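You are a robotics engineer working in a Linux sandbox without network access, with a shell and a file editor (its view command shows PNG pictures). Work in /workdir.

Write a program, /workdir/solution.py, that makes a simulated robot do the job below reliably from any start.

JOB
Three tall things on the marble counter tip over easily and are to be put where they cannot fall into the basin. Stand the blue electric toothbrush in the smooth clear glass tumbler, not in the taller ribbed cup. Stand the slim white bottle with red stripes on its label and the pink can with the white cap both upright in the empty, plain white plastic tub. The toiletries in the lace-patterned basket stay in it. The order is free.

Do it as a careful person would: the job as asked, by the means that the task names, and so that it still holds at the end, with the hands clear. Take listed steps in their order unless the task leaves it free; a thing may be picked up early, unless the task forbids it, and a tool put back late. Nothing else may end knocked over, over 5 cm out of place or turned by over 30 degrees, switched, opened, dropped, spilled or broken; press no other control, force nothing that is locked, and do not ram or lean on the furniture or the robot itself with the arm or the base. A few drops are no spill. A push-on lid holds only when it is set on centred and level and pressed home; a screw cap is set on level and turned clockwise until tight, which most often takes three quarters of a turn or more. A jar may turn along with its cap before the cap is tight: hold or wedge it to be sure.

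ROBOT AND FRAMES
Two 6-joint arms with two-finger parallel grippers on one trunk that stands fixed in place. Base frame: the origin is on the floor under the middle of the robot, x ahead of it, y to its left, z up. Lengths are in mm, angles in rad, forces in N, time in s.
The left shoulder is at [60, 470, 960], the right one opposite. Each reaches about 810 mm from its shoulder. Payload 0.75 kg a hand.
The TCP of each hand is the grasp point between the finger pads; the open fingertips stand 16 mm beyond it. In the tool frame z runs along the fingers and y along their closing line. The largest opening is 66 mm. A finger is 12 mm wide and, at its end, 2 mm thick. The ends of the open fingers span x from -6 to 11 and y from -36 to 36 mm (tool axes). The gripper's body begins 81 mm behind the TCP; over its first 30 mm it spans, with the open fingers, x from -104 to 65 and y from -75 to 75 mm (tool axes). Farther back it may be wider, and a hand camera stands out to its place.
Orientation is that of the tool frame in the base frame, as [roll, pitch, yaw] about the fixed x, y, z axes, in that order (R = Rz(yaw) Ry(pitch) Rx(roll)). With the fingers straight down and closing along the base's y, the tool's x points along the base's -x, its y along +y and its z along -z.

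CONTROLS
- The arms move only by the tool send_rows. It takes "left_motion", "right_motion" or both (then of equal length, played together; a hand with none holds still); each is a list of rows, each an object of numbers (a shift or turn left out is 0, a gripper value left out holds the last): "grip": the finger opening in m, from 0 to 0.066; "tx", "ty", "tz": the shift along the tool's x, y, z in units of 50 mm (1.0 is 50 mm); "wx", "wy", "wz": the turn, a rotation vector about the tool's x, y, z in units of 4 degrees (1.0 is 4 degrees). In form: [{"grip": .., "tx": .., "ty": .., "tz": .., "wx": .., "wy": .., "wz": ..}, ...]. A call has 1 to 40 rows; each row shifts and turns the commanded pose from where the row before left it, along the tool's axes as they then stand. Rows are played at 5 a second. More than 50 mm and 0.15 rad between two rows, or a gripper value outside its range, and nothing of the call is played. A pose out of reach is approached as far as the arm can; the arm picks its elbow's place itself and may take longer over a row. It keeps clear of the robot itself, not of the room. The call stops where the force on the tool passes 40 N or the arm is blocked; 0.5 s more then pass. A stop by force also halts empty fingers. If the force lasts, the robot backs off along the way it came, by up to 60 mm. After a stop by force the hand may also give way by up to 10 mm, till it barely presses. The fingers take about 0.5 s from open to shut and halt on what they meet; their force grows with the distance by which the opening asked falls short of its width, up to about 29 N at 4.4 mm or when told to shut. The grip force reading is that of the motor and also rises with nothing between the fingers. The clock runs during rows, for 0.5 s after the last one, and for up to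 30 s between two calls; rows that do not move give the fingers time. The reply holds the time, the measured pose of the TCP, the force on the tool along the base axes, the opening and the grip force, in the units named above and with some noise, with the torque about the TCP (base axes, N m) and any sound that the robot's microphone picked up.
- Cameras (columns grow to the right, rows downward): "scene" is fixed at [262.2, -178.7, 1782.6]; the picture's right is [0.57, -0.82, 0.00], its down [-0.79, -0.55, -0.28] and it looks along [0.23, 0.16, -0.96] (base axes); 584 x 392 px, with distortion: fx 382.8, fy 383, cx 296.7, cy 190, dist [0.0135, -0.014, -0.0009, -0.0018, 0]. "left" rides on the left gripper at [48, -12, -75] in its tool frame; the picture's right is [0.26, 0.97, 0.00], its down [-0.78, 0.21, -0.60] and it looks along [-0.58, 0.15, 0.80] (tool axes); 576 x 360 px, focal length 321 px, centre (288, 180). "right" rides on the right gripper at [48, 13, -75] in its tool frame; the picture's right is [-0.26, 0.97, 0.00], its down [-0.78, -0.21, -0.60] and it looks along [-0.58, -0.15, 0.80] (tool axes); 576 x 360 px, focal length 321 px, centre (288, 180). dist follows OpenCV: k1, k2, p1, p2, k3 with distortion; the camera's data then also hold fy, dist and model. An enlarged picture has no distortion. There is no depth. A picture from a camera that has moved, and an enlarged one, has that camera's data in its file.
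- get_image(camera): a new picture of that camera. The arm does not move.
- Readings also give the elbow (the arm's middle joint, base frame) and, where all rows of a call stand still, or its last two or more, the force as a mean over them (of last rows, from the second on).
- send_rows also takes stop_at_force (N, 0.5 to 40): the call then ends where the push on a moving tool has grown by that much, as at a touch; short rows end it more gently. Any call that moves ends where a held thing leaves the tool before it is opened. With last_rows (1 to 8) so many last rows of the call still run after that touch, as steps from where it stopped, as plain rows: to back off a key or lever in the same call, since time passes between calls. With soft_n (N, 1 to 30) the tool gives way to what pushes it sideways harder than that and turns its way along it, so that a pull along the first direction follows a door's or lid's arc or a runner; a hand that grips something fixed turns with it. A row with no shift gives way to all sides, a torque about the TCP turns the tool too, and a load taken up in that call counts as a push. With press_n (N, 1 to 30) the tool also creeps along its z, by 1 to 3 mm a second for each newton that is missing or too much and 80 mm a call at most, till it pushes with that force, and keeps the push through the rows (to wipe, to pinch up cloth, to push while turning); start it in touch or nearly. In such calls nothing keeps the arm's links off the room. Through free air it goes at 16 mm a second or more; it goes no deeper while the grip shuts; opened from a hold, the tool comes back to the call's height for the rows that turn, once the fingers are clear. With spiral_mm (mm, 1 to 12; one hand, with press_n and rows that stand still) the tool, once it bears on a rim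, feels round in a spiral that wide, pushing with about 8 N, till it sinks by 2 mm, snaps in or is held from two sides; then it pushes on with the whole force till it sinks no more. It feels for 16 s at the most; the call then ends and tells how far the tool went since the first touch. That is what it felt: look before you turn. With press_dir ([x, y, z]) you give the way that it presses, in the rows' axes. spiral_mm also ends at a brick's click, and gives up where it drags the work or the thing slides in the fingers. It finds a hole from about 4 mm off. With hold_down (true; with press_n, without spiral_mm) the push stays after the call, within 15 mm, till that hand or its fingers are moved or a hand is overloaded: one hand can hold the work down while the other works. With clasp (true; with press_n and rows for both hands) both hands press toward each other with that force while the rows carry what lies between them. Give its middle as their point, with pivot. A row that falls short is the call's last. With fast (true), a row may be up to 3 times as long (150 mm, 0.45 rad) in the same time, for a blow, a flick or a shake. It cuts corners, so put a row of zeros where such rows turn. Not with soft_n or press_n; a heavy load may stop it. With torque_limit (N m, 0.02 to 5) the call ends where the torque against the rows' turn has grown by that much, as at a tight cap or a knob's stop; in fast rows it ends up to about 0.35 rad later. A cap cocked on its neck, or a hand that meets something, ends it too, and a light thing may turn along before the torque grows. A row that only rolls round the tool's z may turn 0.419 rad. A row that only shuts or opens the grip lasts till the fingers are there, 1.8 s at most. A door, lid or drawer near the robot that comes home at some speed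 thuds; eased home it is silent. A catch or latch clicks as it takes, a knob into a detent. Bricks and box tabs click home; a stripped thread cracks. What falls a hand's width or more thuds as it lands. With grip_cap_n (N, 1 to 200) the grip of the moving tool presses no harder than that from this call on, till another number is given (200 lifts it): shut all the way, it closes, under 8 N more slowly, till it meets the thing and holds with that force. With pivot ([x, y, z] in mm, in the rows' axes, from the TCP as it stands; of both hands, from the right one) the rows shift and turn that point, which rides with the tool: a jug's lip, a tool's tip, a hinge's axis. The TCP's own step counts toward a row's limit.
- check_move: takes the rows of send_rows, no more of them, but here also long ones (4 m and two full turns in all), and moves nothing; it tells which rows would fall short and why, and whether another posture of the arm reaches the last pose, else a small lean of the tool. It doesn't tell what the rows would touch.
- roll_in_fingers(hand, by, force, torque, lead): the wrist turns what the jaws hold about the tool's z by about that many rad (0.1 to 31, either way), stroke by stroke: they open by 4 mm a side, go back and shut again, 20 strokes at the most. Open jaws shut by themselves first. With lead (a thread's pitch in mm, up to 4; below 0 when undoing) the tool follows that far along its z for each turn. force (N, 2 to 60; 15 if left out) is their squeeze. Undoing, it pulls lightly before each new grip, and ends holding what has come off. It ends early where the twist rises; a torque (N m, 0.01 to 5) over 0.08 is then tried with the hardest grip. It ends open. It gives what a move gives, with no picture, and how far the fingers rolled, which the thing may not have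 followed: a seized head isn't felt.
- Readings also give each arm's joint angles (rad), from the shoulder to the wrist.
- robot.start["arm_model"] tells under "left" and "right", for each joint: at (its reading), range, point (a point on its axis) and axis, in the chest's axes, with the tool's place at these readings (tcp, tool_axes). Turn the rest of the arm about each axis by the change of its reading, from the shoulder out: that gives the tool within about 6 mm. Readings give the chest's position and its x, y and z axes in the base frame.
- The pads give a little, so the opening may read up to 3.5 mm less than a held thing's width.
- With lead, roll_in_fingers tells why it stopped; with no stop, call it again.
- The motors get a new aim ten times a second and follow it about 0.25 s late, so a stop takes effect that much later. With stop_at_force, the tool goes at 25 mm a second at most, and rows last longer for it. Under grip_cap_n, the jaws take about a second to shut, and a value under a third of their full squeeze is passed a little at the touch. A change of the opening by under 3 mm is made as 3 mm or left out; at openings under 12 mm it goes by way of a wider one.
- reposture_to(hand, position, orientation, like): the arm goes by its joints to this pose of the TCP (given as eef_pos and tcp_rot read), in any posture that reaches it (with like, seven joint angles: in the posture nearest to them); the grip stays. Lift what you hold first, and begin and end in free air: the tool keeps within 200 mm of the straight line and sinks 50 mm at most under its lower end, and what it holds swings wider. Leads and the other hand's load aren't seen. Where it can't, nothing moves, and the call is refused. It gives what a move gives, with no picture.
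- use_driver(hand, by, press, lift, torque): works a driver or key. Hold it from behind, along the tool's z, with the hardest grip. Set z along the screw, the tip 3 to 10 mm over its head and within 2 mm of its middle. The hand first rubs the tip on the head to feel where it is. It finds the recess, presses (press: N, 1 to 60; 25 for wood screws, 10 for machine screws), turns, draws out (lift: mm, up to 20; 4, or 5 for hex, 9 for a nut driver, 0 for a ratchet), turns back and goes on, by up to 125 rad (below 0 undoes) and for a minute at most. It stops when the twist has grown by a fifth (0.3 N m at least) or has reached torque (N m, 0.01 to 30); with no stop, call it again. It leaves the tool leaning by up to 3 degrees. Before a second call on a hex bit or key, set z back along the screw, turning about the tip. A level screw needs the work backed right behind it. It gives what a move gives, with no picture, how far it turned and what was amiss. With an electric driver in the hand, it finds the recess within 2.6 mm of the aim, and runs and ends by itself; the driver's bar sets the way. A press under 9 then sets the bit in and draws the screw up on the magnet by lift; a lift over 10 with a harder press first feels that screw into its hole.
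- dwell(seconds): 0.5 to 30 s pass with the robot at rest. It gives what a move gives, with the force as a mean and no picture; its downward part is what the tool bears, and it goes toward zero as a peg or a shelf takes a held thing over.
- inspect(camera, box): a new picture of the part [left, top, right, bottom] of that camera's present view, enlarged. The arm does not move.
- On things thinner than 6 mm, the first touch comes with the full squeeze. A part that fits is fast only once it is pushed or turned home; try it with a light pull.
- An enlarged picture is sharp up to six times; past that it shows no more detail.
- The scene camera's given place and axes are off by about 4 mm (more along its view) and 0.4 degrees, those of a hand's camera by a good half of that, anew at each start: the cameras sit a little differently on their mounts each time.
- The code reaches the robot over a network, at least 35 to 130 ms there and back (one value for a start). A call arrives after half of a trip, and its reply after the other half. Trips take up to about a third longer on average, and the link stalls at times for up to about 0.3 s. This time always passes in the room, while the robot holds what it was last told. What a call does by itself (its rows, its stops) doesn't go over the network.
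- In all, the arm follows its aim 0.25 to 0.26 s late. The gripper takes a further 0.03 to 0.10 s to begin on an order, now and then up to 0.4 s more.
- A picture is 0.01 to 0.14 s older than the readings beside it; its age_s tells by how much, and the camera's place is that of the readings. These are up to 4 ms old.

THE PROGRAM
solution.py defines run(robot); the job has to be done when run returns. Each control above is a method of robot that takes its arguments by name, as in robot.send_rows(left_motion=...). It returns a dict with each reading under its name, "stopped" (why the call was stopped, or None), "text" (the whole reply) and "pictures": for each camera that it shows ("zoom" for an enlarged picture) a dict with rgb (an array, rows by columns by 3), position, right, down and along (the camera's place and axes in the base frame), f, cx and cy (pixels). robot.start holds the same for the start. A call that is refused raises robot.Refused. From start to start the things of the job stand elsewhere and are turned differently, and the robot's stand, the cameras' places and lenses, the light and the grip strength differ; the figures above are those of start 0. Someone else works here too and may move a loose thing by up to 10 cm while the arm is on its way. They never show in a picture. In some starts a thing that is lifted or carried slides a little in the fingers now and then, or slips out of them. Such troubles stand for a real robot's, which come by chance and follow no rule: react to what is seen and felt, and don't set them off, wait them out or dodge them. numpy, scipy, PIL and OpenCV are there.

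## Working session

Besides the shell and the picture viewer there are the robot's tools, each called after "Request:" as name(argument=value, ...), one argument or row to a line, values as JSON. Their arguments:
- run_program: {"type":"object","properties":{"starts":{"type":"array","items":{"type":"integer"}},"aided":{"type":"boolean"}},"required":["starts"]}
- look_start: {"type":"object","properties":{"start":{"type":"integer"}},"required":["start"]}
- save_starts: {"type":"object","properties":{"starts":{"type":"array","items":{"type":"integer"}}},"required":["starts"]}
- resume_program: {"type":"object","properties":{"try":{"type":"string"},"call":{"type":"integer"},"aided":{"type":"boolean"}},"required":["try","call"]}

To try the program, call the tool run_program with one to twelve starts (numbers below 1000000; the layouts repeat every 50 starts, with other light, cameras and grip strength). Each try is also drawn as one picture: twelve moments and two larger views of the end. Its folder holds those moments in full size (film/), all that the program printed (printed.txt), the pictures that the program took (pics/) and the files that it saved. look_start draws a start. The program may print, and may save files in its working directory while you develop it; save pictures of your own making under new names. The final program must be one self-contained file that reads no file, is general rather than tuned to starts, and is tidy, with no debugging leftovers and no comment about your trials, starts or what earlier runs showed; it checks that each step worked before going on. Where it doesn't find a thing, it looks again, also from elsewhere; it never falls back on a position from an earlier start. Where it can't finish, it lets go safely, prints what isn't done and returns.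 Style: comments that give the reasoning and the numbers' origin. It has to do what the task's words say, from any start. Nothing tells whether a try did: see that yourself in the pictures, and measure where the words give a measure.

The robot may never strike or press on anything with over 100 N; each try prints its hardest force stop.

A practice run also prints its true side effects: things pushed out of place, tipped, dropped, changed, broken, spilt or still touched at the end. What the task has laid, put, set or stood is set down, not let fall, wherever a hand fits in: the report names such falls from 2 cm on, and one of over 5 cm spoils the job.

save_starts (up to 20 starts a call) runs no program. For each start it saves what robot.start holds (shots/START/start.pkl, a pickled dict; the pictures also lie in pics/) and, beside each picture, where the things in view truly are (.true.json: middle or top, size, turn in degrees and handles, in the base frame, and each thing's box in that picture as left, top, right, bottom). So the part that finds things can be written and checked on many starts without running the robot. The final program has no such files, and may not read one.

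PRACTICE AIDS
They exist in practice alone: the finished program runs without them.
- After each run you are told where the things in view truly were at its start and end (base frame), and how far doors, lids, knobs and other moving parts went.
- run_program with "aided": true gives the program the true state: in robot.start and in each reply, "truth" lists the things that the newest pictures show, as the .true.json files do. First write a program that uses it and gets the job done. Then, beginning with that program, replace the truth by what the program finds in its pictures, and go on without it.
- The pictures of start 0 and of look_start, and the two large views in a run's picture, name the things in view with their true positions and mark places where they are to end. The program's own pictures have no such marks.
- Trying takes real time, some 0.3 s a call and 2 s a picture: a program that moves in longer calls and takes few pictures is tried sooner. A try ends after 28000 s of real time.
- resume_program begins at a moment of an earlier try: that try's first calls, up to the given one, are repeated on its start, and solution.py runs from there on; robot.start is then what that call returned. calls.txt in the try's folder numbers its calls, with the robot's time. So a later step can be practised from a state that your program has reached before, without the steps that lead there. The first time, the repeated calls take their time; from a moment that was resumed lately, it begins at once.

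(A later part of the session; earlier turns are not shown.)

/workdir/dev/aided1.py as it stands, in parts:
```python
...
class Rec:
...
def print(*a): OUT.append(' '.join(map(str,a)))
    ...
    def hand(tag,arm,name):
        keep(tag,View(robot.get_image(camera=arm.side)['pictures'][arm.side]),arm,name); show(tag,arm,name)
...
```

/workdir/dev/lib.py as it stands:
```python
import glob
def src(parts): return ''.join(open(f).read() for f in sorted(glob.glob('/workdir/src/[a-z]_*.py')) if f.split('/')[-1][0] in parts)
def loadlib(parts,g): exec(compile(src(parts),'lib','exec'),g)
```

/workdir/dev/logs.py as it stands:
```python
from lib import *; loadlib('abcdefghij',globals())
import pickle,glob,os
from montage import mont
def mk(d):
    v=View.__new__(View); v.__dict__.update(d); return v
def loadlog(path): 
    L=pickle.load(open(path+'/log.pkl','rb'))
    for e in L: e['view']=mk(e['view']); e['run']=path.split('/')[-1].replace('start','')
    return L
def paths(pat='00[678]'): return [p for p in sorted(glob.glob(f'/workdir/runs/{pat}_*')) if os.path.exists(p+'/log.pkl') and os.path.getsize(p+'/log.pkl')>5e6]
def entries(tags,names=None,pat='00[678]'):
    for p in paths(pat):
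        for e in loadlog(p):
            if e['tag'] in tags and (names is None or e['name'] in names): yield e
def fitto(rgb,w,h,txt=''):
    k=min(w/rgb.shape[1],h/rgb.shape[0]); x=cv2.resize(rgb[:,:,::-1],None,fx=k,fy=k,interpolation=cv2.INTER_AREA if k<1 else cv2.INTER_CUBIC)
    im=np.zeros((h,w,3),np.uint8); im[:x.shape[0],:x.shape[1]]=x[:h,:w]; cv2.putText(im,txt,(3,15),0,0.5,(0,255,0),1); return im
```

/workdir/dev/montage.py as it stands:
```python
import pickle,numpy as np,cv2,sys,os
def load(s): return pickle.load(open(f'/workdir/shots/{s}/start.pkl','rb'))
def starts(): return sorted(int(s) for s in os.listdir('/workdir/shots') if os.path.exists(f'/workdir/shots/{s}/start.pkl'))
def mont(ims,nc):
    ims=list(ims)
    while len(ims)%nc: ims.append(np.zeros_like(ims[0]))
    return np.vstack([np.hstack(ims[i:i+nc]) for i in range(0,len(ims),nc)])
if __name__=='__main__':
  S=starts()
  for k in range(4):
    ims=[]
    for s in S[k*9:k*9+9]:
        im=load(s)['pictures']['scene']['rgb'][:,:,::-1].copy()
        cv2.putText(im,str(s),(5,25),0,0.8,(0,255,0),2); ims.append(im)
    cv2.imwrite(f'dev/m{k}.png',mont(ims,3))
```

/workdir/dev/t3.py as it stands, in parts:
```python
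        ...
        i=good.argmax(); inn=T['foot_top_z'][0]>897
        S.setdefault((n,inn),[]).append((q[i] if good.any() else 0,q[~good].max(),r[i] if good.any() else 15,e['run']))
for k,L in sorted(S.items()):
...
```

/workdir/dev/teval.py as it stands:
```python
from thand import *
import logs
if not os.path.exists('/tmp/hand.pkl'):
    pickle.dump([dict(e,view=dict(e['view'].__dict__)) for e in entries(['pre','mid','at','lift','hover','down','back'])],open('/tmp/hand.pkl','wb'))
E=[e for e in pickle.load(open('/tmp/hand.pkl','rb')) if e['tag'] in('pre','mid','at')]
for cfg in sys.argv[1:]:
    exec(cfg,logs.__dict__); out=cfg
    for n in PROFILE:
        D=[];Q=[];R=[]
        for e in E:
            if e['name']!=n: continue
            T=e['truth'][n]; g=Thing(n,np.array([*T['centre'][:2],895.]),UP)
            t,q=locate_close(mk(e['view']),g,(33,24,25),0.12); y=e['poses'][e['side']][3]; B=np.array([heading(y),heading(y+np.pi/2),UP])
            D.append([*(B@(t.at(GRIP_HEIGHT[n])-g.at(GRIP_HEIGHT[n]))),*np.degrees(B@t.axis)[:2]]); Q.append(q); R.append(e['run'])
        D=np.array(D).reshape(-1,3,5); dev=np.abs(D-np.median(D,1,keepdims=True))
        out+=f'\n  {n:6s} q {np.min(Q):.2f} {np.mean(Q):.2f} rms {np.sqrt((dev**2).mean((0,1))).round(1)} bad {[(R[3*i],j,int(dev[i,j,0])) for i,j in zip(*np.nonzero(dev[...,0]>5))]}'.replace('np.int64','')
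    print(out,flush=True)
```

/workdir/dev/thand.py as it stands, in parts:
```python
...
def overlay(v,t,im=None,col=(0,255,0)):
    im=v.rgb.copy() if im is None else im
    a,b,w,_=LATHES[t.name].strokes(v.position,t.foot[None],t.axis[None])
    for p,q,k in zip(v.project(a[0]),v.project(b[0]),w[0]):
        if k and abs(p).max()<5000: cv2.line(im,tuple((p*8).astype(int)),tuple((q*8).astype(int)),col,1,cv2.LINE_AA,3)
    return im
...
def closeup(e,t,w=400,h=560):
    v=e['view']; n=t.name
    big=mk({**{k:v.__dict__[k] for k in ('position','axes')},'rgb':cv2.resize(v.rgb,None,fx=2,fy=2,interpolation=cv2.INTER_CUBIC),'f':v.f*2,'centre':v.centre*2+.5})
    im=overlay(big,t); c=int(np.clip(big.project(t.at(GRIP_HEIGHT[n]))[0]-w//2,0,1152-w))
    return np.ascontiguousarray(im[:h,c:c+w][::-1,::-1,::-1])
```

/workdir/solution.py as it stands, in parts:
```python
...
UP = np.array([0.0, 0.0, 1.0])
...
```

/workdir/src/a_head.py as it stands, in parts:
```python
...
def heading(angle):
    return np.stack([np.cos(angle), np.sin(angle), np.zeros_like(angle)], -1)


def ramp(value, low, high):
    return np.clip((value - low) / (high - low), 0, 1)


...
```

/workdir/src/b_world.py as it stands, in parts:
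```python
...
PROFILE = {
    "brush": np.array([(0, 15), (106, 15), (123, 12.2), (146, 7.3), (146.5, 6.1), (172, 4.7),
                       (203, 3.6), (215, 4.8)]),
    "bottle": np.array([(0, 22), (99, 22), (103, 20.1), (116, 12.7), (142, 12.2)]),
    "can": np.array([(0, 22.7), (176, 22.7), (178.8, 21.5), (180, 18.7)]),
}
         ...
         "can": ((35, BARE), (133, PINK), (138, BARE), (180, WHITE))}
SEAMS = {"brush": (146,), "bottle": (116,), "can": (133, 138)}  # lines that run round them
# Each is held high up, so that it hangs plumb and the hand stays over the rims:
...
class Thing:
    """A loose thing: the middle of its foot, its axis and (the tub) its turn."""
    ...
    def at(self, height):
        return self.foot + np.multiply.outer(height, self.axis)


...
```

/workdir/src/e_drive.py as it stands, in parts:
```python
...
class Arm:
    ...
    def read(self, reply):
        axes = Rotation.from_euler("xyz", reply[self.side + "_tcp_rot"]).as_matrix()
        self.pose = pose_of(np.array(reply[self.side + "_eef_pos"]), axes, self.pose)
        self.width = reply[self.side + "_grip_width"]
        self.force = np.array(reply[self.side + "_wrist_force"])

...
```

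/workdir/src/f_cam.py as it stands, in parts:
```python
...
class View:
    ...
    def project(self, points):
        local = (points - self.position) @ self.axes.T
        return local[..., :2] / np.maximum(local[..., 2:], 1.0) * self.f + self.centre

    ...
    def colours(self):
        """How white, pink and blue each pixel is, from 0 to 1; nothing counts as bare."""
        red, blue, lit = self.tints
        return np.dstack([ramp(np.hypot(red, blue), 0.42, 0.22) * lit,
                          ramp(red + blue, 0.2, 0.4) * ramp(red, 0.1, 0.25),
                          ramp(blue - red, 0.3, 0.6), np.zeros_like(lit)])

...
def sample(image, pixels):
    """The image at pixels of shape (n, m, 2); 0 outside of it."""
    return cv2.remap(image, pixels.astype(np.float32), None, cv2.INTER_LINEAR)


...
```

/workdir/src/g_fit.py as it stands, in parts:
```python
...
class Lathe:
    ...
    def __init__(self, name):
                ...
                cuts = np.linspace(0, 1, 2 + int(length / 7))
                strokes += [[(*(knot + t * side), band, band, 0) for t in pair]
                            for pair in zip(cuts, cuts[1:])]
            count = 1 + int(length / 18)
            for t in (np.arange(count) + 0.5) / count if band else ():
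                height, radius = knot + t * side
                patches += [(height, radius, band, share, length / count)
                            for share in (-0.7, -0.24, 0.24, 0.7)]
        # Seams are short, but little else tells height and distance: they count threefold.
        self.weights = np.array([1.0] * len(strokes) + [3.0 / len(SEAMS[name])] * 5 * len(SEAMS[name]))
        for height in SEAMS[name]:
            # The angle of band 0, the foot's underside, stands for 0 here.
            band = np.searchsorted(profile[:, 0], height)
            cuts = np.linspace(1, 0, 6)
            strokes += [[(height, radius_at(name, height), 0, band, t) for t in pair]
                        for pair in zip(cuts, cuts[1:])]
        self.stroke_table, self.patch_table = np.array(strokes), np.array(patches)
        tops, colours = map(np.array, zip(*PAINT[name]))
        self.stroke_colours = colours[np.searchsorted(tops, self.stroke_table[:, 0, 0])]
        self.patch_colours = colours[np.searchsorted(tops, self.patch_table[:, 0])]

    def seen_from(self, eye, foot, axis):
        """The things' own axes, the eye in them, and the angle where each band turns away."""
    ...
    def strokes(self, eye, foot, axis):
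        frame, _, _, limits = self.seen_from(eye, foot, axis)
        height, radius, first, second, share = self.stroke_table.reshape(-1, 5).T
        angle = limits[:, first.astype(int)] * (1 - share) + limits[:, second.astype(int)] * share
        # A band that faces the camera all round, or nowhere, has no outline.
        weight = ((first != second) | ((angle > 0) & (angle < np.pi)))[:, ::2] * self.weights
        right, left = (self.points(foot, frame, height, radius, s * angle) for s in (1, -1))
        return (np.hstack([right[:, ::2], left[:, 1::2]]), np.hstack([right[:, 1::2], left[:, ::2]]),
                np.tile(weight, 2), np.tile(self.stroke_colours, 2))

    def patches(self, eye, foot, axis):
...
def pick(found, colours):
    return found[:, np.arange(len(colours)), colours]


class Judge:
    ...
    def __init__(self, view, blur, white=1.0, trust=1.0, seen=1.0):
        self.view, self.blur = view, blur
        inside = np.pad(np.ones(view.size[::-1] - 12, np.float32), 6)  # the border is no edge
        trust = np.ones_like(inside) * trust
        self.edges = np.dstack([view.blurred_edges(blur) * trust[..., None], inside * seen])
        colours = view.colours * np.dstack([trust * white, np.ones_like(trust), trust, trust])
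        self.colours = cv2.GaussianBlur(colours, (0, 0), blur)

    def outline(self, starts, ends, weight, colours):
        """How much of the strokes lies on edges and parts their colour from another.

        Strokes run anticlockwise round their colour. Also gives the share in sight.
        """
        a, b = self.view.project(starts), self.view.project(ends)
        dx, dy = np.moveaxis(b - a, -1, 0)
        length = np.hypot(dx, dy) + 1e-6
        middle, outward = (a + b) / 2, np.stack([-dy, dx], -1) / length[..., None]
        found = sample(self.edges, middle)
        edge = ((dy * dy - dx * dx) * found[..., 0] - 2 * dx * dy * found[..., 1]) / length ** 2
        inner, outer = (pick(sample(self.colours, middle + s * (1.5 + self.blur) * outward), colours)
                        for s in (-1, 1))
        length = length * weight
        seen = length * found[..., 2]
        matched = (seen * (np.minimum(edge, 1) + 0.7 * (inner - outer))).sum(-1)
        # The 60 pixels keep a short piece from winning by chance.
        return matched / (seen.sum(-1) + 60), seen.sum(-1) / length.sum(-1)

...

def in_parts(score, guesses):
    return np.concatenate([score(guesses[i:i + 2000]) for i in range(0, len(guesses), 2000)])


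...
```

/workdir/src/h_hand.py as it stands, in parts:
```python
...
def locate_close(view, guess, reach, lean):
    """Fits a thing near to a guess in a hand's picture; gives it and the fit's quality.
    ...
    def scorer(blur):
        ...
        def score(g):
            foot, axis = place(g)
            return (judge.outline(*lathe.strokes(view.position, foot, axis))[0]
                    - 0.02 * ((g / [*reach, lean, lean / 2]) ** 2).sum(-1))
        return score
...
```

View /workdir/dev/m0.png

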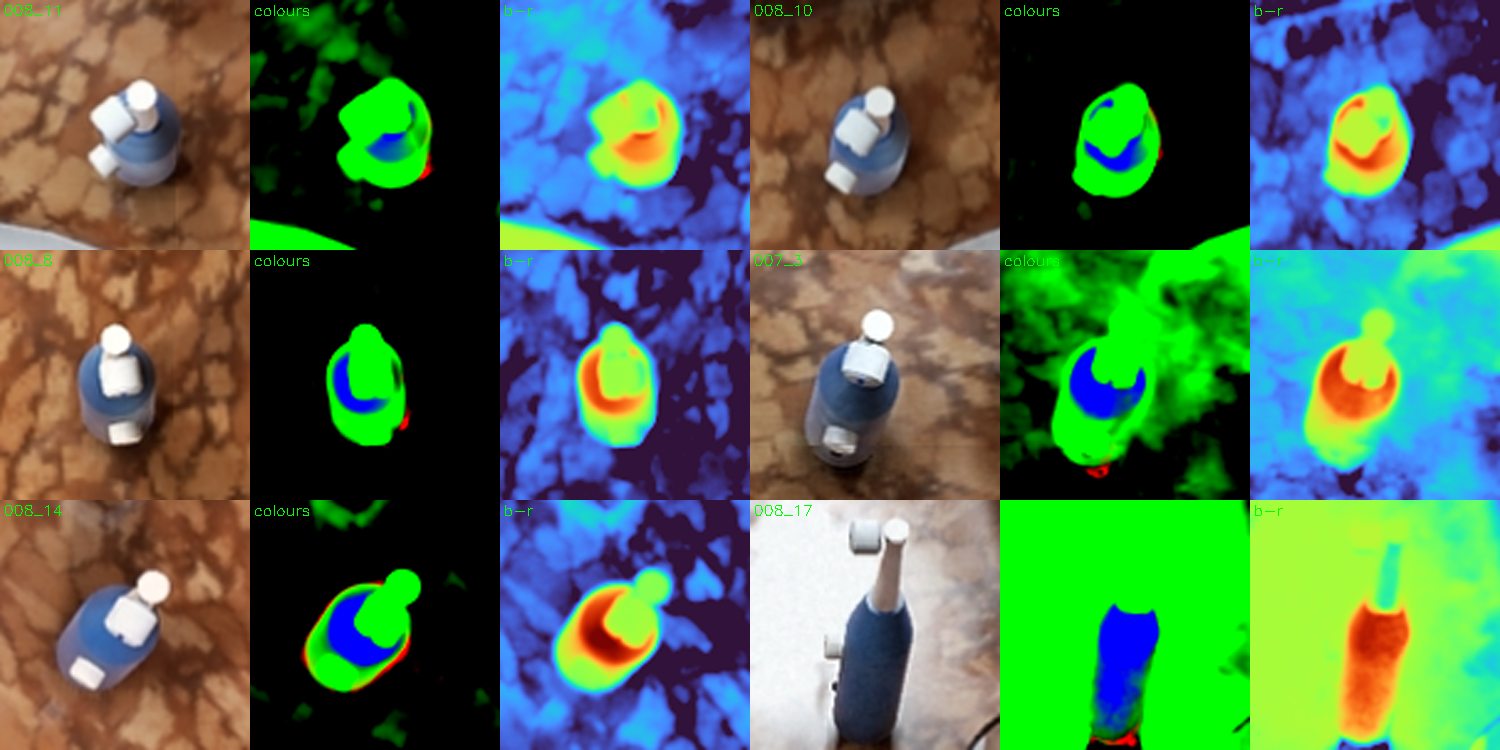

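```bash
cd /workdir; python - <<'E'
p='src/g_fit.py'; s=open(p).read()
s=s.replace('''        self.colours = cv2.GaussianBlur(colours, (0, 0), blur)
''','''        self.colours = cv2.GaussianBlur(colours, (0, 0), blur)
        # Seen at a grazing angle, as along an outline, pink and blue turn pale.
        self.rims = np.maximum(self.colours, self.colours[..., :1] * np.float32([1, PA, PA, 0]))
''').replace("pick(sample(self.colours, middle + s","pick(sample(self.rims, middle + s")
open(p,'w').write(s)
p='src/i_scene.py'; s=open(p).read()
s=s.replace("PW=0.5;","PW=0.5;PA=0.6;")
open(p,'w').write(s)
p='src/b_world.py'; s=open(p).read()
s=s.replace('"bottle": (116,)','"bottle": (116, 142)')
open(p,'w').write(s)
E
cd dev; sed -i 's/q\[~good\].max()/q[r>60].max()/' t3.py
(python t3.py > /tmp/a.txt & python t3.py "PA=0.0" > /tmp/b.txt; wait; cat /tmp/a.txt; echo; cat /tmp/b.txt); sed -i "s/loadlib('abcdefghij'/loadlib('abcdefghi'/" logs.py; python teval.py "PA=0" "PA=0.6"
```

```text
('bottle', False) true min 0.42 mean 0.47 false max 0.26 mean 0.21 err rms 3.3 max 5.9 [('008_8', 0.44, 0.26, 5.39), ('008_8', 0.44, 0.26, 5.38), ('008_8', 0.46, 0.26, 5.22), ('008_10', 0.47, 0.25, 3.42)]
('bottle', True) true min 0.00 mean 0.28 false max 0.27 mean 0.20 err rms 3.5 max 15.0 [('008_2', 0.0, 0.17, 15.0), ('008_11', 0.22, 0.26, 2.26), ('008_2', 0.17, 0.17, 3.61), ('007_4', 0.19, 0.19, 3.97)]
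('brush', False) true min 0.21 mean 0.59 false max 0.40 mean 0.20 err rms 2.6 max 5.3 [('008_11', 0.21, 0.17, 2.23), ('008_11', 0.21, 0.17, 2.3), ('008_11', 0.21, 0.17, 2.15), ('008_10', 0.28, 0.21, 1.77)]
('brush', True) true min 0.37 mean 0.68 false max 0.50 mean 0.21 err rms 2.9 max 5.1 [('007_3', 0.37, 0.19, 1.53), ('008_11', 0.39, 0.17, 4.5), ('008_8', 0.49, 0.24, 2.07), ('008_8', 0.49, 0.24, 2.02)]
('can', False) true min 0.65 mean 0.78 false max 0.35 mean 0.24 err rms 3.3 max 5.2 [('008_9', 0.69, 0.31, 3.94), ('008_9', 0.7, 0.29, 3.85), ('007_18', 0.65, 0.24, 4.78), ('007_18', 0.66, 0.24, 4.72)]
('can', True) true min 0.30 mean 0.61 false max 0.31 mean 0.25 err rms 2.6 max 3.8 [('008_10', 0.3, 0.25, 3.35), ('008_10', 0.3, 0.25, 3.41), ('008_10', 0.36, 0.24, 3.15), ('008_13', 0.53, 0.31, 2.71)]

('bottle', False) true min 0.42 mean 0.47 false max 0.26 mean 0.21 err rms 3.3 max 5.9 [('008_8', 0.44, 0.26, 5.39), ('008_8', 0.44, 0.26, 5.38), ('008_8', 0.46, 0.26, 5.22), ('008_10', 0.47, 0.25, 3.42)]
('bottle', True) true min 0.00 mean 0.28 false max 0.27 mean 0.20 err rms 3.5 max 15.0 [('008_2', 0.0, 0.17, 15.0), ('008_11', 0.22, 0.26, 2.26), ('008_2', 0.17, 0.17, 3.61), ('007_4', 0.19, 0.19, 3.97)]
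('brush', False) true min 0.22 mean 0.63 false max 0.43 mean 0.21 err rms 3.9 max 9.2 [('008_11', 0.22, 0.18, 7.84), ('008_11', 0.22, 0.17, 8.0), ('008_11', 0.22, 0.17, 8.03), ('008_10', 0.36, 0.18, 4.45)]
('brush', True) true min 0.42 mean 0.73 false max 0.54 mean 0.21 err rms 3.1 max 8.5 [('007_3', 0.42, 0.21, 1.81), ('008_11', 0.43, 0.18, 8.51), ('008_8', 0.5, 0.17, 2.26), ('008_8', 0.51, 0.17, 2.23)]
('can', False) true min 0.66 mean 0.83 false max 0.35 mean 0.24 err rms 3.3 max 5.2 [('008_9', 0.69, 0.3, 3.91), ('008_9', 0.7, 0.29, 3.82), ('008_9', 0.71, 0.28, 5.14), ('007_18', 0.66, 0.22, 4.78)]
('can', True) true min 0.32 mean 0.63 false max 0.32 mean 0.24 err rms 2.6 max 3.8 [('008_10', 0.32, 0.25, 3.16), ('008_10', 0.32, 0.25, 3.15), ('008_10', 0.39, 0.24, 3.12), ('008_13', 0.56, 0.31, 2.59)]
PA=0
  brush  q 0.45 0.59 rms [3.3 1.  1.6 0.7 0.3] bad [('007_1', (2), 5), ('007_6', (0), 16), ('008_12', (0), 5), ('008_17', (0), 6)]
  bottle q 0.21 0.35 rms [6.3 6.4 6.  0.7 0.8] bad [('007_1', (0), 16), ('007_18', (2), 34), ('008_12', (0), 7), ('008_12', (2), 8), ('008_17', (2), 24)]
  can    q 0.39 0.53 rms [2.1 1.6 1.5 0.9 0.5] bad [('008_9', (2), 9), ('008_9', (0), 6), ('008_9', (2), 6)]
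PA=0.6
  brush  q 0.43 0.56 rms [3.3 1.  1.6 0.8 0.3] bad [('007_1', (2), 7), ('007_6', (0), 16), ('008_17', (0), 6)]
  bottle q 0.21 0.35 rms [6.3 6.4 6.  0.7 0.8] bad [('007_1', (0), 16), ('007_18', (2), 34), ('008_12', (0), 7), ('008_12', (2), 8), ('008_17', (2), 24)]
  can    q 0.39 0.51 rms [2.1 1.6 1.5 0.9 0.5] bad [('008_9', (2), 9), ('008_9', (0), 6), ('008_9', (2), 6)]
```

```bash
cd /workdir/dev; (python teval.py "SEAMS.update(bottle=(116,)); LATHES.update({n:Lathe(n) for n in PROFILE})" > /tmp/a.txt & cat > t7.py <<'E'
from thand import *
A=pickle.load(open('/tmp/hand.pkl','rb')); ims=[]
for e in A:
    if (e['run'],e['name']) in (('007_6','brush'),('007_18','bottle'),('008_17','bottle')) and e['tag'] in('pre','mid','at'):
        e['view']=mk(e['view']); n=e['name']; T=e['truth'][n]
        t,q=locate_close(e['view'],Thing(n,np.array([*T['centre'][:2],895.]),UP),(33,24,25),0.12)
        ims.append(fitto(closeup(e,t)[:,:,::-1],300,420,f"{e['run']} {e['tag']} {q:.2f}"))
cv2.imwrite('m0.png',mont(ims,5))
E
python t7.py; wait; cat /tmp/a.txt)
```

```text
SEAMS.update(bottle=(116,)); LATHES.update({n:Lathe(n) for n in PROFILE})
  brush  q 0.43 0.56 rms [3.3 1.  1.6 0.8 0.3] bad [('007_1', (2), 7), ('007_6', (0), 16), ('008_17', (0), 6)]
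  bottle q 0.27 0.37 rms [0.7 1.  1.2 0.6 0.3] bad []
  can    q 0.39 0.51 rms [2.1 1.6 1.5 0.9 0.5] bad [('008_9', (2), 9), ('008_9', (0), 6), ('008_9', (2), 6)]
```

View /workdir/dev/m0.png

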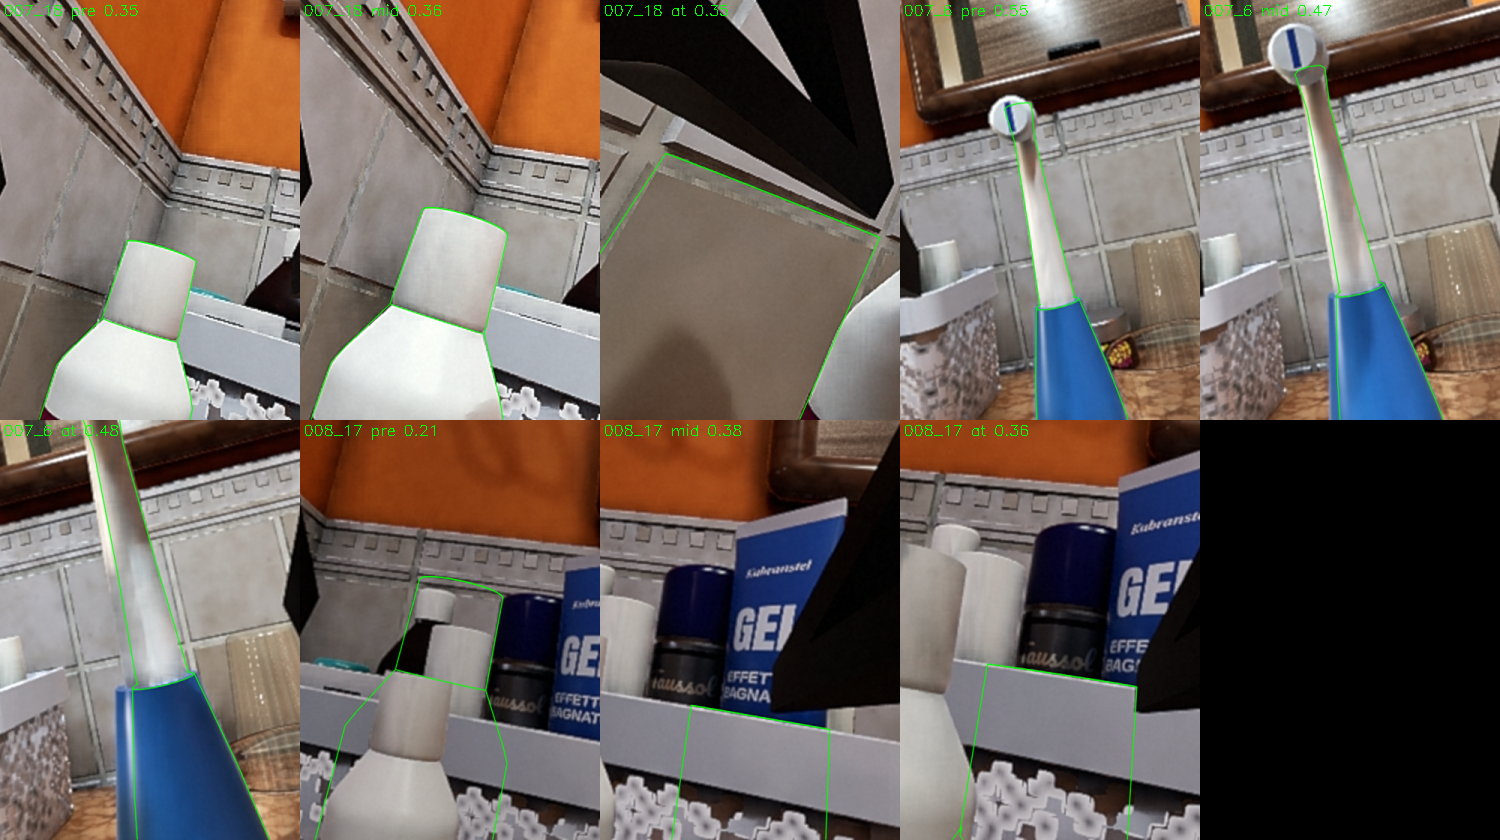

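```bash
cd /workdir; python - <<'E'
p='src/g_fit.py'; s=open(p).read()
s=s.replace('''        frame, _, _, limits = self.seen_from(eye, foot, axis)
        height, radius, first''','''        frame, along, _, limits = self.seen_from(eye, foot, axis)
        height, radius, first''')
s=s.replace('''        right, left = (self.points''','''        # From below, a seam round the very top is the outline itself.
        weight *= ((first > 0) | (height < np.maximum(along, self.knots[-1, 0])))[:, ::2]
        right, left = (self.points''')
s=s.replace('''        inner, outer = (pick(sample(self.rims, middle + s * (1.5 + self.blur) * outward), colours)
                        for s in (-1, 1))
''','''        near = 1.5 + self.blur
        inner, outer, beyond = (pick(sample(self.rims, middle + d * outward), colours)
                                for d in (-near, near, near + FAR))
        outer = np.maximum(outer, beyond)  # else a highlight within would pass for the outline
''')
open(p,'w').write(s)
p='src/i_scene.py'; s=open(p).read()
s=s.replace("PW=0.5;","PW=0.5;FAR=6;")
open(p,'w').write(s)
E
cd dev; (python teval.py FAR=0 FAR=4 > /tmp/a.txt & python teval.py FAR=7 "FAR=7;PA=0" > /tmp/b.txt; wait; cat /tmp/a.txt /tmp/b.txt)
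```

```text
FAR=0
  brush  q 0.43 0.56 rms [3.3 1.  1.6 0.8 0.3] bad [('007_1', (2), 7), ('007_6', (0), 16), ('008_17', (0), 6)]
  bottle q 0.26 0.35 rms [6.2 8.7 2.8 1.  0.4] bad [('007_1', (0), 16), ('008_12', (0), 22), ('008_12', (2), 8), ('008_17', (1), 22), ('008_17', (2), 28)]
  can    q 0.39 0.51 rms [2.1 1.6 1.5 0.9 0.5] bad [('008_9', (2), 9), ('008_9', (0), 6), ('008_9', (2), 6)]
FAR=4
  brush  q 0.42 0.56 rms [3.1 1.  1.6 0.9 0.3] bad [('007_1', (2), 8), ('007_6', (1), 14), ('008_17', (0), 6)]
  bottle q 0.26 0.35 rms [5.6 9.  2.8 1.  0.4] bad [('007_1', (0), 15), ('008_12', (0), 20), ('008_12', (2), 8), ('008_17', (1), 13), ('008_17', (2), 28)]
  can    q 0.38 0.51 rms [2.2 1.6 1.4 1.  0.5] bad [('008_9', (0), 6), ('008_9', (2), 9), ('008_9', (0), 6), ('008_9', (2), 6)]
FAR=7
  brush  q 0.43 0.56 rms [3.  1.  1.6 0.8 0.3] bad [('007_1', (2), 6), ('007_6', (1), 14), ('008_17', (0), 6)]
  bottle q 0.24 0.34 rms [6.5 9.  2.8 0.9 0.4] bad [('007_1', (0), 16), ('008_12', (0), 20), ('008_12', (2), 8), ('008_17', (1), 39)]
  can    q 0.38 0.51 rms [2.1 1.5 1.4 1.1 0.5] bad [('008_9', (0), 6), ('008_9', (2), 7), ('008_9', (0), 6), ('008_9', (2), 6)]
FAR=7;PA=0
  brush  q 0.45 0.59 rms [3.3 1.  1.6 0.7 0.3] bad [('007_1', (2), 5), ('007_6', (0), 16), ('008_12', (0), 5), ('008_17', (0), 6)]
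  bottle q 0.24 0.34 rms [6.5 9.  2.8 0.9 0.4] bad [('007_1', (0), 16), ('008_12', (0), 20), ('008_12', (2), 8), ('008_17', (1), 39)]
  can    q 0.39 0.53 rms [2.1 1.6 1.5 0.9 0.5] bad [('008_9', (2), 9), ('008_9', (0), 6), ('008_9', (2), 6)]
```

```bash
cd /workdir; python - <<'E'
p='src/b_world.py'; s=open(p).read()
s=s.replace('''SEAMS = {"brush": (146,), "bottle": (116, 142), "can": (133, 138)}  # lines that run round them''',
'''# Lines that run round them, as (height, weight). They are short, but little else tells
# height and distance, so they count more than the outline.
SEAMS = {"brush": ((146, 3),), "bottle": ((116, 3), (142, 2)), "can": ((133, 1.5), (138, 1.5))}
PLAIN_FROM = {"brush": 100, "bottle": 99, "can": 139}  # above this there is no print or button''')
open(p,'w').write(s)
p='src/g_fit.py'; s=open(p).read()
s=s.replace('''        # Seams are short, but little else tells height and distance: they count threefold.
        self.weights = np.array([1.0] * len(strokes) + [3.0 / len(SEAMS[name])] * 5 * len(SEAMS[name]))
        for height in SEAMS[name]:''','''        self.weights = np.array([1.0] * len(strokes) + [w for _, w in SEAMS[name] for _ in range(5)])
        for height, _ in SEAMS[name]:''')
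s=s.replace('''        self.patch_colours = colours''','''        self.plain = self.patch_table[:, 0] > PLAIN_FROM[name]
        self.patch_colours = colours''')
s=s.replace('''        colours = view.colours * np''','''        self.busy = cv2.GaussianBlur(np.linalg.norm(view.edges, axis=-1), (0, 0), BB + blur)
        colours = view.colours * np''')
s=s.replace('''

def in_parts''','''
    def clutter(self, points, area):
        """How full of edges the picture is at those of the patches that are in sight."""
        pixels = self.view.project(points)
        area = area * sample(self.edges, pixels)[..., 2]
        return (area * sample(self.busy, pixels)).sum(-1) / (area.sum(-1) + 0.01)


def in_parts''')
open(p,'w').write(s)
p='src/h_hand.py'; s=open(p).read()
s=s.replace('''            return (judge.outline(*lathe.strokes(view.position, foot, axis))[0]
''','''            points, area, _ = lathe.patches(view.position, foot, axis)
            return (judge.outline(*lathe.strokes(view.position, foot, axis))[0]
                    - CW * judge.clutter(points, area * lathe.plain)
''')
open(p,'w').write(s)
p='src/i_scene.py'; s=open(p).read()
s=s.replace("PW=0.5;","PW=0.5;CW=0;BB=4;")
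open(p,'w').write(s)
E
cd dev; cat > tfalse.py <<'E'
from thand import *
import logs
E=[e for e in pickle.load(open('/tmp/hand.pkl','rb')) if e['tag'] in('pre','mid')]
for cfg in sys.argv[2:]:
    exec(cfg,logs.__dict__); out=cfg
    for n in sys.argv[1].split(','):
        Q=[];F=[]
        for e in E:
            if e['name']!=n: continue
            v=mk(e['view']); T=e['truth'][n]; g=Thing(n,np.array([*T['centre'][:2],895.]),UP); y=e['poses'][e['side']][3]
            t,q=locate_close(v,g,(33,24,25),0.12); Q.append(q)
            f=[]
            for s in (1,-1):
                t2,q2=locate_close(v,Thing(n,t.foot+s*62*heading(y+np.pi/2),UP),(25,24,25),0.12)
                if np.linalg.norm(t2.at(130)-t.at(130))>22: f.append(q2)
            F.append(max(f+[0]))
        Q,F=np.array(Q),np.array(F)
        out+=f'\n  {n:6s} true {np.sort(Q)[:4].round(2)} mean {Q.mean():.2f} false {np.sort(F)[-4:].round(2)} mean {F.mean():.2f} margin {np.sort(Q-F)[:3].round(2)}'
    print(out,flush=True)
E
(python tfalse.py bottle "FAR=0" "FAR=0;CW=0.7" "FAR=6;CW=0.7" > /tmp/a.txt & python tfalse.py bottle "FAR=0;CW=1.5" "FAR=0;CW=1.5;BB=8" "FAR=0;CW=3"  > /tmp/b.txt; wait; cat /tmp/a.txt /tmp/b.txt)
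```

```text
FAR=0
  bottle true [0.29 0.29 0.3  0.31] mean 0.37 false [0.53 0.54 0.55 0.62] mean 0.33 margin [-0.17 -0.17 -0.17]
FAR=0;CW=0.7
  bottle true [0.23 0.25 0.25 0.26] mean 0.33 false [0.52 0.53 0.54 0.6 ] mean 0.30 margin [-0.19 -0.19 -0.19]
FAR=6;CW=0.7
  bottle true [0.22 0.25 0.25 0.25] mean 0.33 false [0.49 0.51 0.53 0.59] mean 0.28 margin [-0.17 -0.17 -0.16]
FAR=0;CW=1.5
  bottle true [0.15 0.19 0.19 0.22] mean 0.29 false [0.52 0.52 0.53 0.6 ] mean 0.26 margin [-0.22 -0.21 -0.21]
FAR=0;CW=1.5;BB=8
  bottle true [0.15 0.18 0.19 0.2 ] mean 0.28 false [0.49 0.51 0.53 0.6 ] mean 0.25 margin [-0.21 -0.21 -0.2 ]
FAR=0;CW=3
  bottle true [0.   0.05 0.08 0.08] mean 0.19 false [0.49 0.49 0.53 0.6 ] mean 0.21 margin [-0.27 -0.27 -0.27]
```

```bash
cd /workdir/dev; cat > t7.py <<'E'
from thand import *
import logs
exec(sys.argv[2],logs.__dict__)
E=[e for e in pickle.load(open('/tmp/hand.pkl','rb')) if e['tag'] in('pre',)]
n=sys.argv[1]; R=[]
for e in E:
    if e['name']!=n: continue
    v=mk(e['view']); T=e['truth'][n]; g=Thing(n,np.array([*T['centre'][:2],895.]),UP); y=e['poses'][e['side']][3]
    t,q=locate_close(v,g,(33,24,25),0.12)
    for s in (1,-1):
        t2,q2=locate_close(v,Thing(n,t.foot+s*62*heading(y+np.pi/2),UP),(25,24,25),0.12)
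        if np.linalg.norm(t2.at(130)-t.at(130))>22: R.append((q2,fitto(np.ascontiguousarray(overlay(v,t2,overlay(v,t),(255,0,0))[::-1,::-1]),384,240,f"{e['run']} {q:.2f} {q2:.2f}")))
R.sort(key=lambda r:-r[0])
cv2.imwrite('m0.png',mont([r[1] for r in R[:16]],4))
E
python t7.py bottle "FAR=6;CW=0.7"
```

```text
(no output)
```

View /workdir/dev/m0.png

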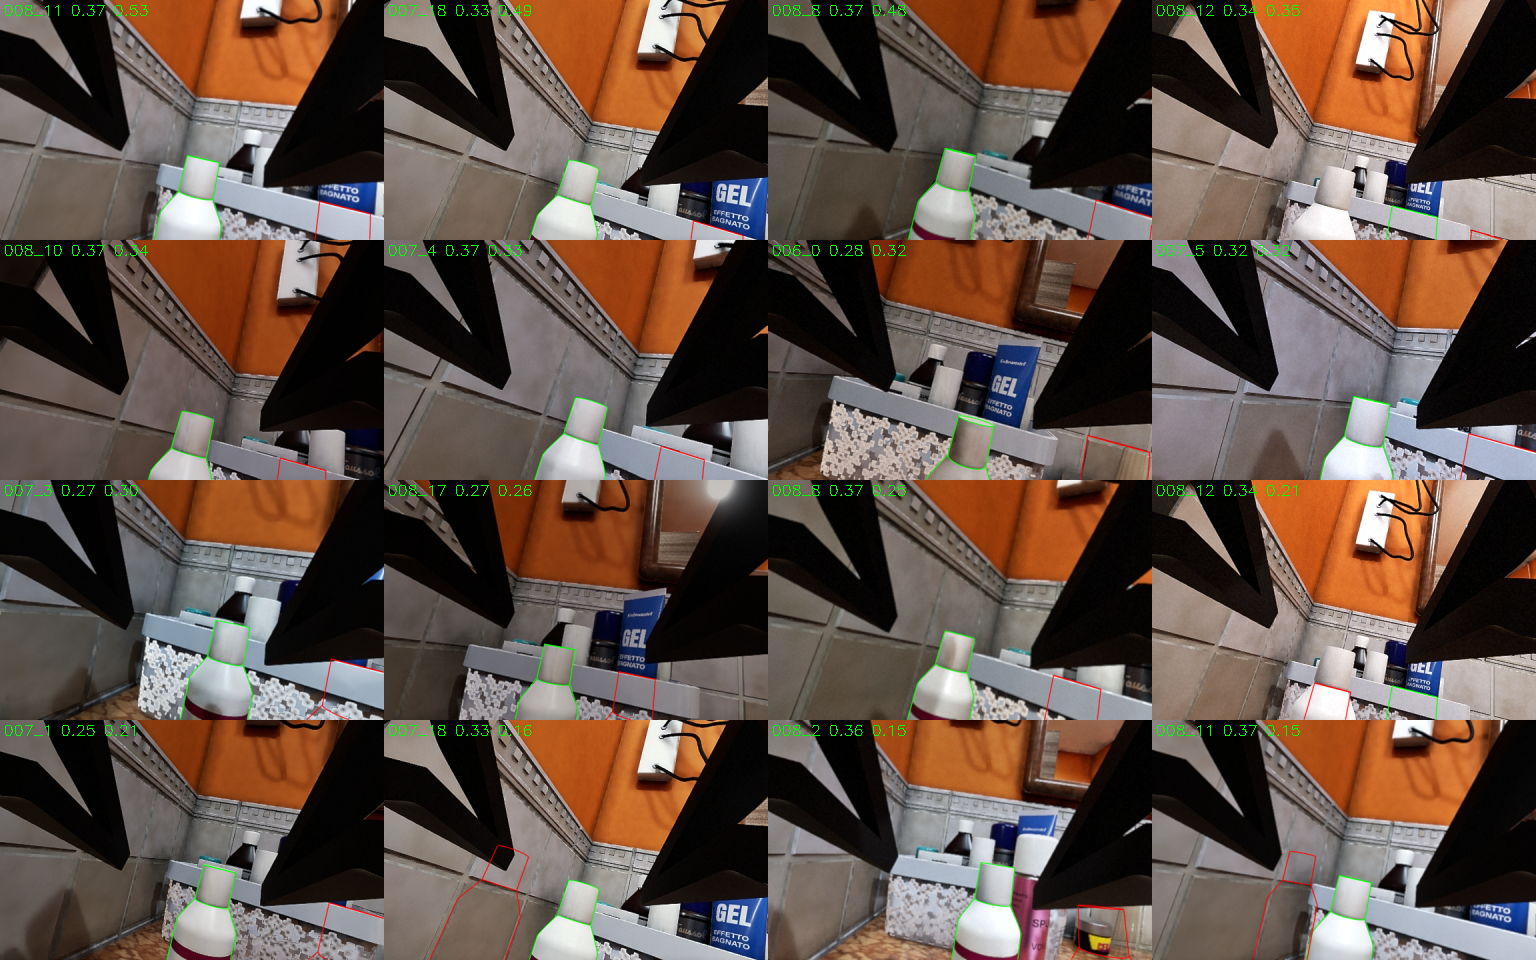

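```bash
cd /workdir; python - <<'E'
p='src/g_fit.py'; s=open(p).read()
s=s.replace('''        # From below, a seam round the very top is the outline itself.
        weight *= ((first > 0) | (height < np.maximum(along, self.knots[-1, 0])))[:, ::2]
''','''        # Except from well above, a seam round the very top is the outline itself.
        weight *= ((first > 0) | (height < self.knots[-1, 0]) | (along > height + 200))[:, ::2]
''').replace("(seen.sum(-1) + 60)","(seen.sum(-1) + KK)")
open(p,'w').write(s)
p='src/i_scene.py'; s=open(p).read()
s=s.replace("PW=0.5;","PW=0.5;KK=60;")
open(p,'w').write(s)
E
cd dev; (python tfalse.py bottle "FAR=0" "KK=250" "FAR=6;KK=250" "FAR=0;KK=600"  > /tmp/a.txt & python tfalse.py bottle "FAR=0;CW=0.5;KK=250" "FAR=0;CW=1;KK=250" "FAR=0;CW=0.5;KK=600"  > /tmp/b.txt; wait; cat /tmp/a.txt /tmp/b.txt)
```

```text
FAR=0
  bottle true [0.27 0.29 0.29 0.3 ] mean 0.37 false [0.37 0.38 0.41 0.44] mean 0.27 margin [-0.1  -0.05 -0.05]
KK=250
  bottle true [0.2  0.21 0.21 0.22] mean 0.28 false [0.25 0.28 0.29 0.33] mean 0.19 margin [-0.    0.02  0.03]
FAR=6;KK=250
  bottle true [0.2  0.2  0.21 0.22] mean 0.28 false [0.23 0.27 0.28 0.32] mean 0.18 margin [0.02 0.02 0.02]
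FAR=0;KK=600
  bottle true [0.13 0.14 0.14 0.15] mean 0.19 false [0.17 0.18 0.19 0.22] mean 0.12 margin [-0.01 -0.    0.  ]
FAR=0;CW=0.5;KK=250
  bottle true [0.18 0.18 0.19 0.19] mean 0.25 false [0.21 0.21 0.21 0.27] mean 0.13 margin [-0.    0.04  0.06]
FAR=0;CW=1;KK=250
  bottle true [0.15 0.15 0.16 0.16] mean 0.22 false [0.16 0.17 0.17 0.21] mean 0.08 margin [0.02 0.04 0.06]
FAR=0;CW=0.5;KK=600
  bottle true [0.11 0.11 0.11 0.12] mean 0.16 false [0.12 0.12 0.12 0.16] mean 0.06 margin [0.02 0.05 0.05]
```

```bash
cd /workdir/dev; cat > tq.py <<'E'
from thand import *
import logs,sys
exec("FAR=6;CW=0.5;KK=250",logs.__dict__)
if not os.path.exists('/tmp/cands.pkl') or 'new' in sys.argv:
    E=[e for e in pickle.load(open('/tmp/hand.pkl','rb')) if e['tag'] in('pre','mid')]; C=[]
    for e in E:
        n=e['name']; v=mk(e['view']); T=e['truth'][n]; g=Thing(n,np.array([*T['centre'][:2],895.]),UP); y=e['poses'][e['side']][3]
        t,q=locate_close(v,g,(33,24,25),0.12); f=[]
        for s in (1,-1):
            t2,q2=locate_close(v,Thing(n,t.foot+s*(80 if n=='can' else 62)*heading(y+np.pi/2),UP),(25,24,25),0.12)
            if np.linalg.norm(t2.at(130)-t.at(130))>22: f.append((t2.foot,t2.axis,q2))
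        C.append((n,e['run'],e['view'],(t.foot,t.axis,q),f))
    pickle.dump(C,open('/tmp/cands.pkl','wb'))
C=pickle.load(open('/tmp/cands.pkl','rb'))
def qual(v,n,foot,axis,lo,hi,R,K):
    a,b,w,_=LATHES[n].strokes(v.position,foot[None],axis[None]); a,b=v.project(a[0]),v.project(b[0]); w=w[0]
    d=b-a; L=np.linalg.norm(d,axis=1)+1e-6; nrm=d[:,::-1]*[-1,1]/L[:,None]
    P=a[:,None,None]+d[:,None,None]*np.linspace(.1,.9,5)[:,None]+nrm[:,None,None]*np.arange(-R,R+.1,.7)[:,None,None]
    f=sample(v.edges,P.reshape(len(a),-1,2)).reshape(*P.shape[:3],2).mean(2)
    ed=(f[...,0]*(nrm[:,:1]**2-nrm[:,1:]**2)+2*f[...,1]*nrm[:,:1]*nrm[:,1:]).max(1)
    m=(a+b)/2; ins=((m>6)&(m<v.size-6)).all(1); W=L*(w>0)*ins
    return (W*ramp(ed,lo,hi)).sum()/(W.sum()+K)
for n in PROFILE:
  V=[(mk(c[2]),c) for c in C if c[0]==n]
  for cfg in [None,(0.1,.3,2.1,60),(0.2,.5,2.1,60),(0.1,.3,1.4,60),(0.05,.15,1.4,60),(0.1,.3,2.1,150)]:
    f=(lambda v,t:t[2]) if cfg is None else (lambda v,t:qual(v,n,t[0],t[1],*cfg))
    Q=np.array([f(v,c[3]) for v,c in V]); F=np.array([max([f(v,t) for t in c[4]]+[0]) for v,c in V])
    print(f'{n:6s} {cfg} true {np.sort(Q)[:4].round(2)} mean {Q.mean():.2f} false {np.sort(F)[-4:].round(2)} mean {F.mean():.2f} margin {np.sort(Q-F)[:3].round(2)}')
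E
python tq.py new
```

```text
brush  None true [0.25 0.3  0.3  0.31] mean 0.37 false [0.09 0.1  0.13 0.13] mean 0.05 margin [0.18 0.23 0.25]
brush  (0.1, 0.3, 2.1, 60) true [0.64 0.64 0.64 0.66] mean 0.74 false [0.47 0.47 0.49 0.53] mean 0.35 margin [0.15 0.23 0.25]
brush  (0.2, 0.5, 2.1, 60) true [0.43 0.46 0.46 0.49] mean 0.57 false [0.33 0.33 0.4  0.43] mean 0.25 margin [0.16 0.17 0.19]
brush  (0.1, 0.3, 1.4, 60) true [0.58 0.62 0.64 0.65] mean 0.72 false [0.45 0.45 0.46 0.5 ] mean 0.34 margin [0.13 0.24 0.24]
brush  (0.05, 0.15, 1.4, 60) true [0.73 0.74 0.75 0.76] mean 0.81 false [0.53 0.56 0.61 0.64] mean 0.44 margin [0.16 0.18 0.19]
brush  (0.1, 0.3, 2.1, 150) true [0.54 0.56 0.57 0.57] mean 0.64 false [0.39 0.39 0.4  0.45] mean 0.30 margin [0.14 0.22 0.23]
bottle None true [0.18 0.18 0.18 0.19] mean 0.25 false [0.19 0.21 0.21 0.27] mean 0.12 margin [-0.    0.03  0.05]
bottle (0.1, 0.3, 2.1, 60) true [0.5  0.53 0.54 0.54] mean 0.70 false [0.51 0.64 0.67 0.74] mean 0.39 margin [-0.11 -0.09 -0.07]
bottle (0.2, 0.5, 2.1, 60) true [0.3  0.34 0.34 0.37] mean 0.54 false [0.44 0.57 0.65 0.66] mean 0.31 margin [-0.27 -0.19 -0.17]
bottle (0.1, 0.3, 1.4, 60) true [0.5  0.51 0.53 0.54] mean 0.69 false [0.49 0.6  0.65 0.74] mean 0.37 margin [-0.11 -0.09 -0.08]
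bottle (0.05, 0.15, 1.4, 60) true [0.61 0.7  0.72 0.72] mean 0.80 false [0.62 0.67 0.67 0.74] mean 0.46 margin [-0.06  0.04  0.14]
bottle (0.1, 0.3, 2.1, 150) true [0.43 0.44 0.44 0.45] mean 0.59 false [0.42 0.45 0.48 0.53] mean 0.32 margin [-0.04 -0.01  0.05]
can    None true [0.24 0.28 0.34 0.35] mean 0.40 false [0.2  0.2  0.22 0.23] mean 0.14 margin [0.06 0.12 0.14]
can    (0.1, 0.3, 2.1, 60) true [0.41 0.56 0.64 0.64] mean 0.73 false [0.72 0.73 0.75 0.78] mean 0.59 margin [-0.28 -0.04 -0.03]
can    (0.2, 0.5, 2.1, 60) true [0.34 0.41 0.44 0.46] mean 0.56 false [0.65 0.67 0.68 0.71] mean 0.48 margin [-0.29 -0.16 -0.14]
can    (0.1, 0.3, 1.4, 60) true [0.41 0.55 0.6  0.63] mean 0.71 false [0.72 0.73 0.75 0.76] mean 0.57 margin [-0.25 -0.06 -0.04]
can    (0.05, 0.15, 1.4, 60) true [0.55 0.67 0.74 0.74] mean 0.82 false [0.77 0.78 0.78 0.79] mean 0.65 margin [-0.15  0.02  0.03]
can    (0.1, 0.3, 2.1, 150) true [0.36 0.5  0.56 0.57] mean 0.65 false [0.58 0.6  0.62 0.68] mean 0.49 margin [-0.25 -0.01  0.03]
```

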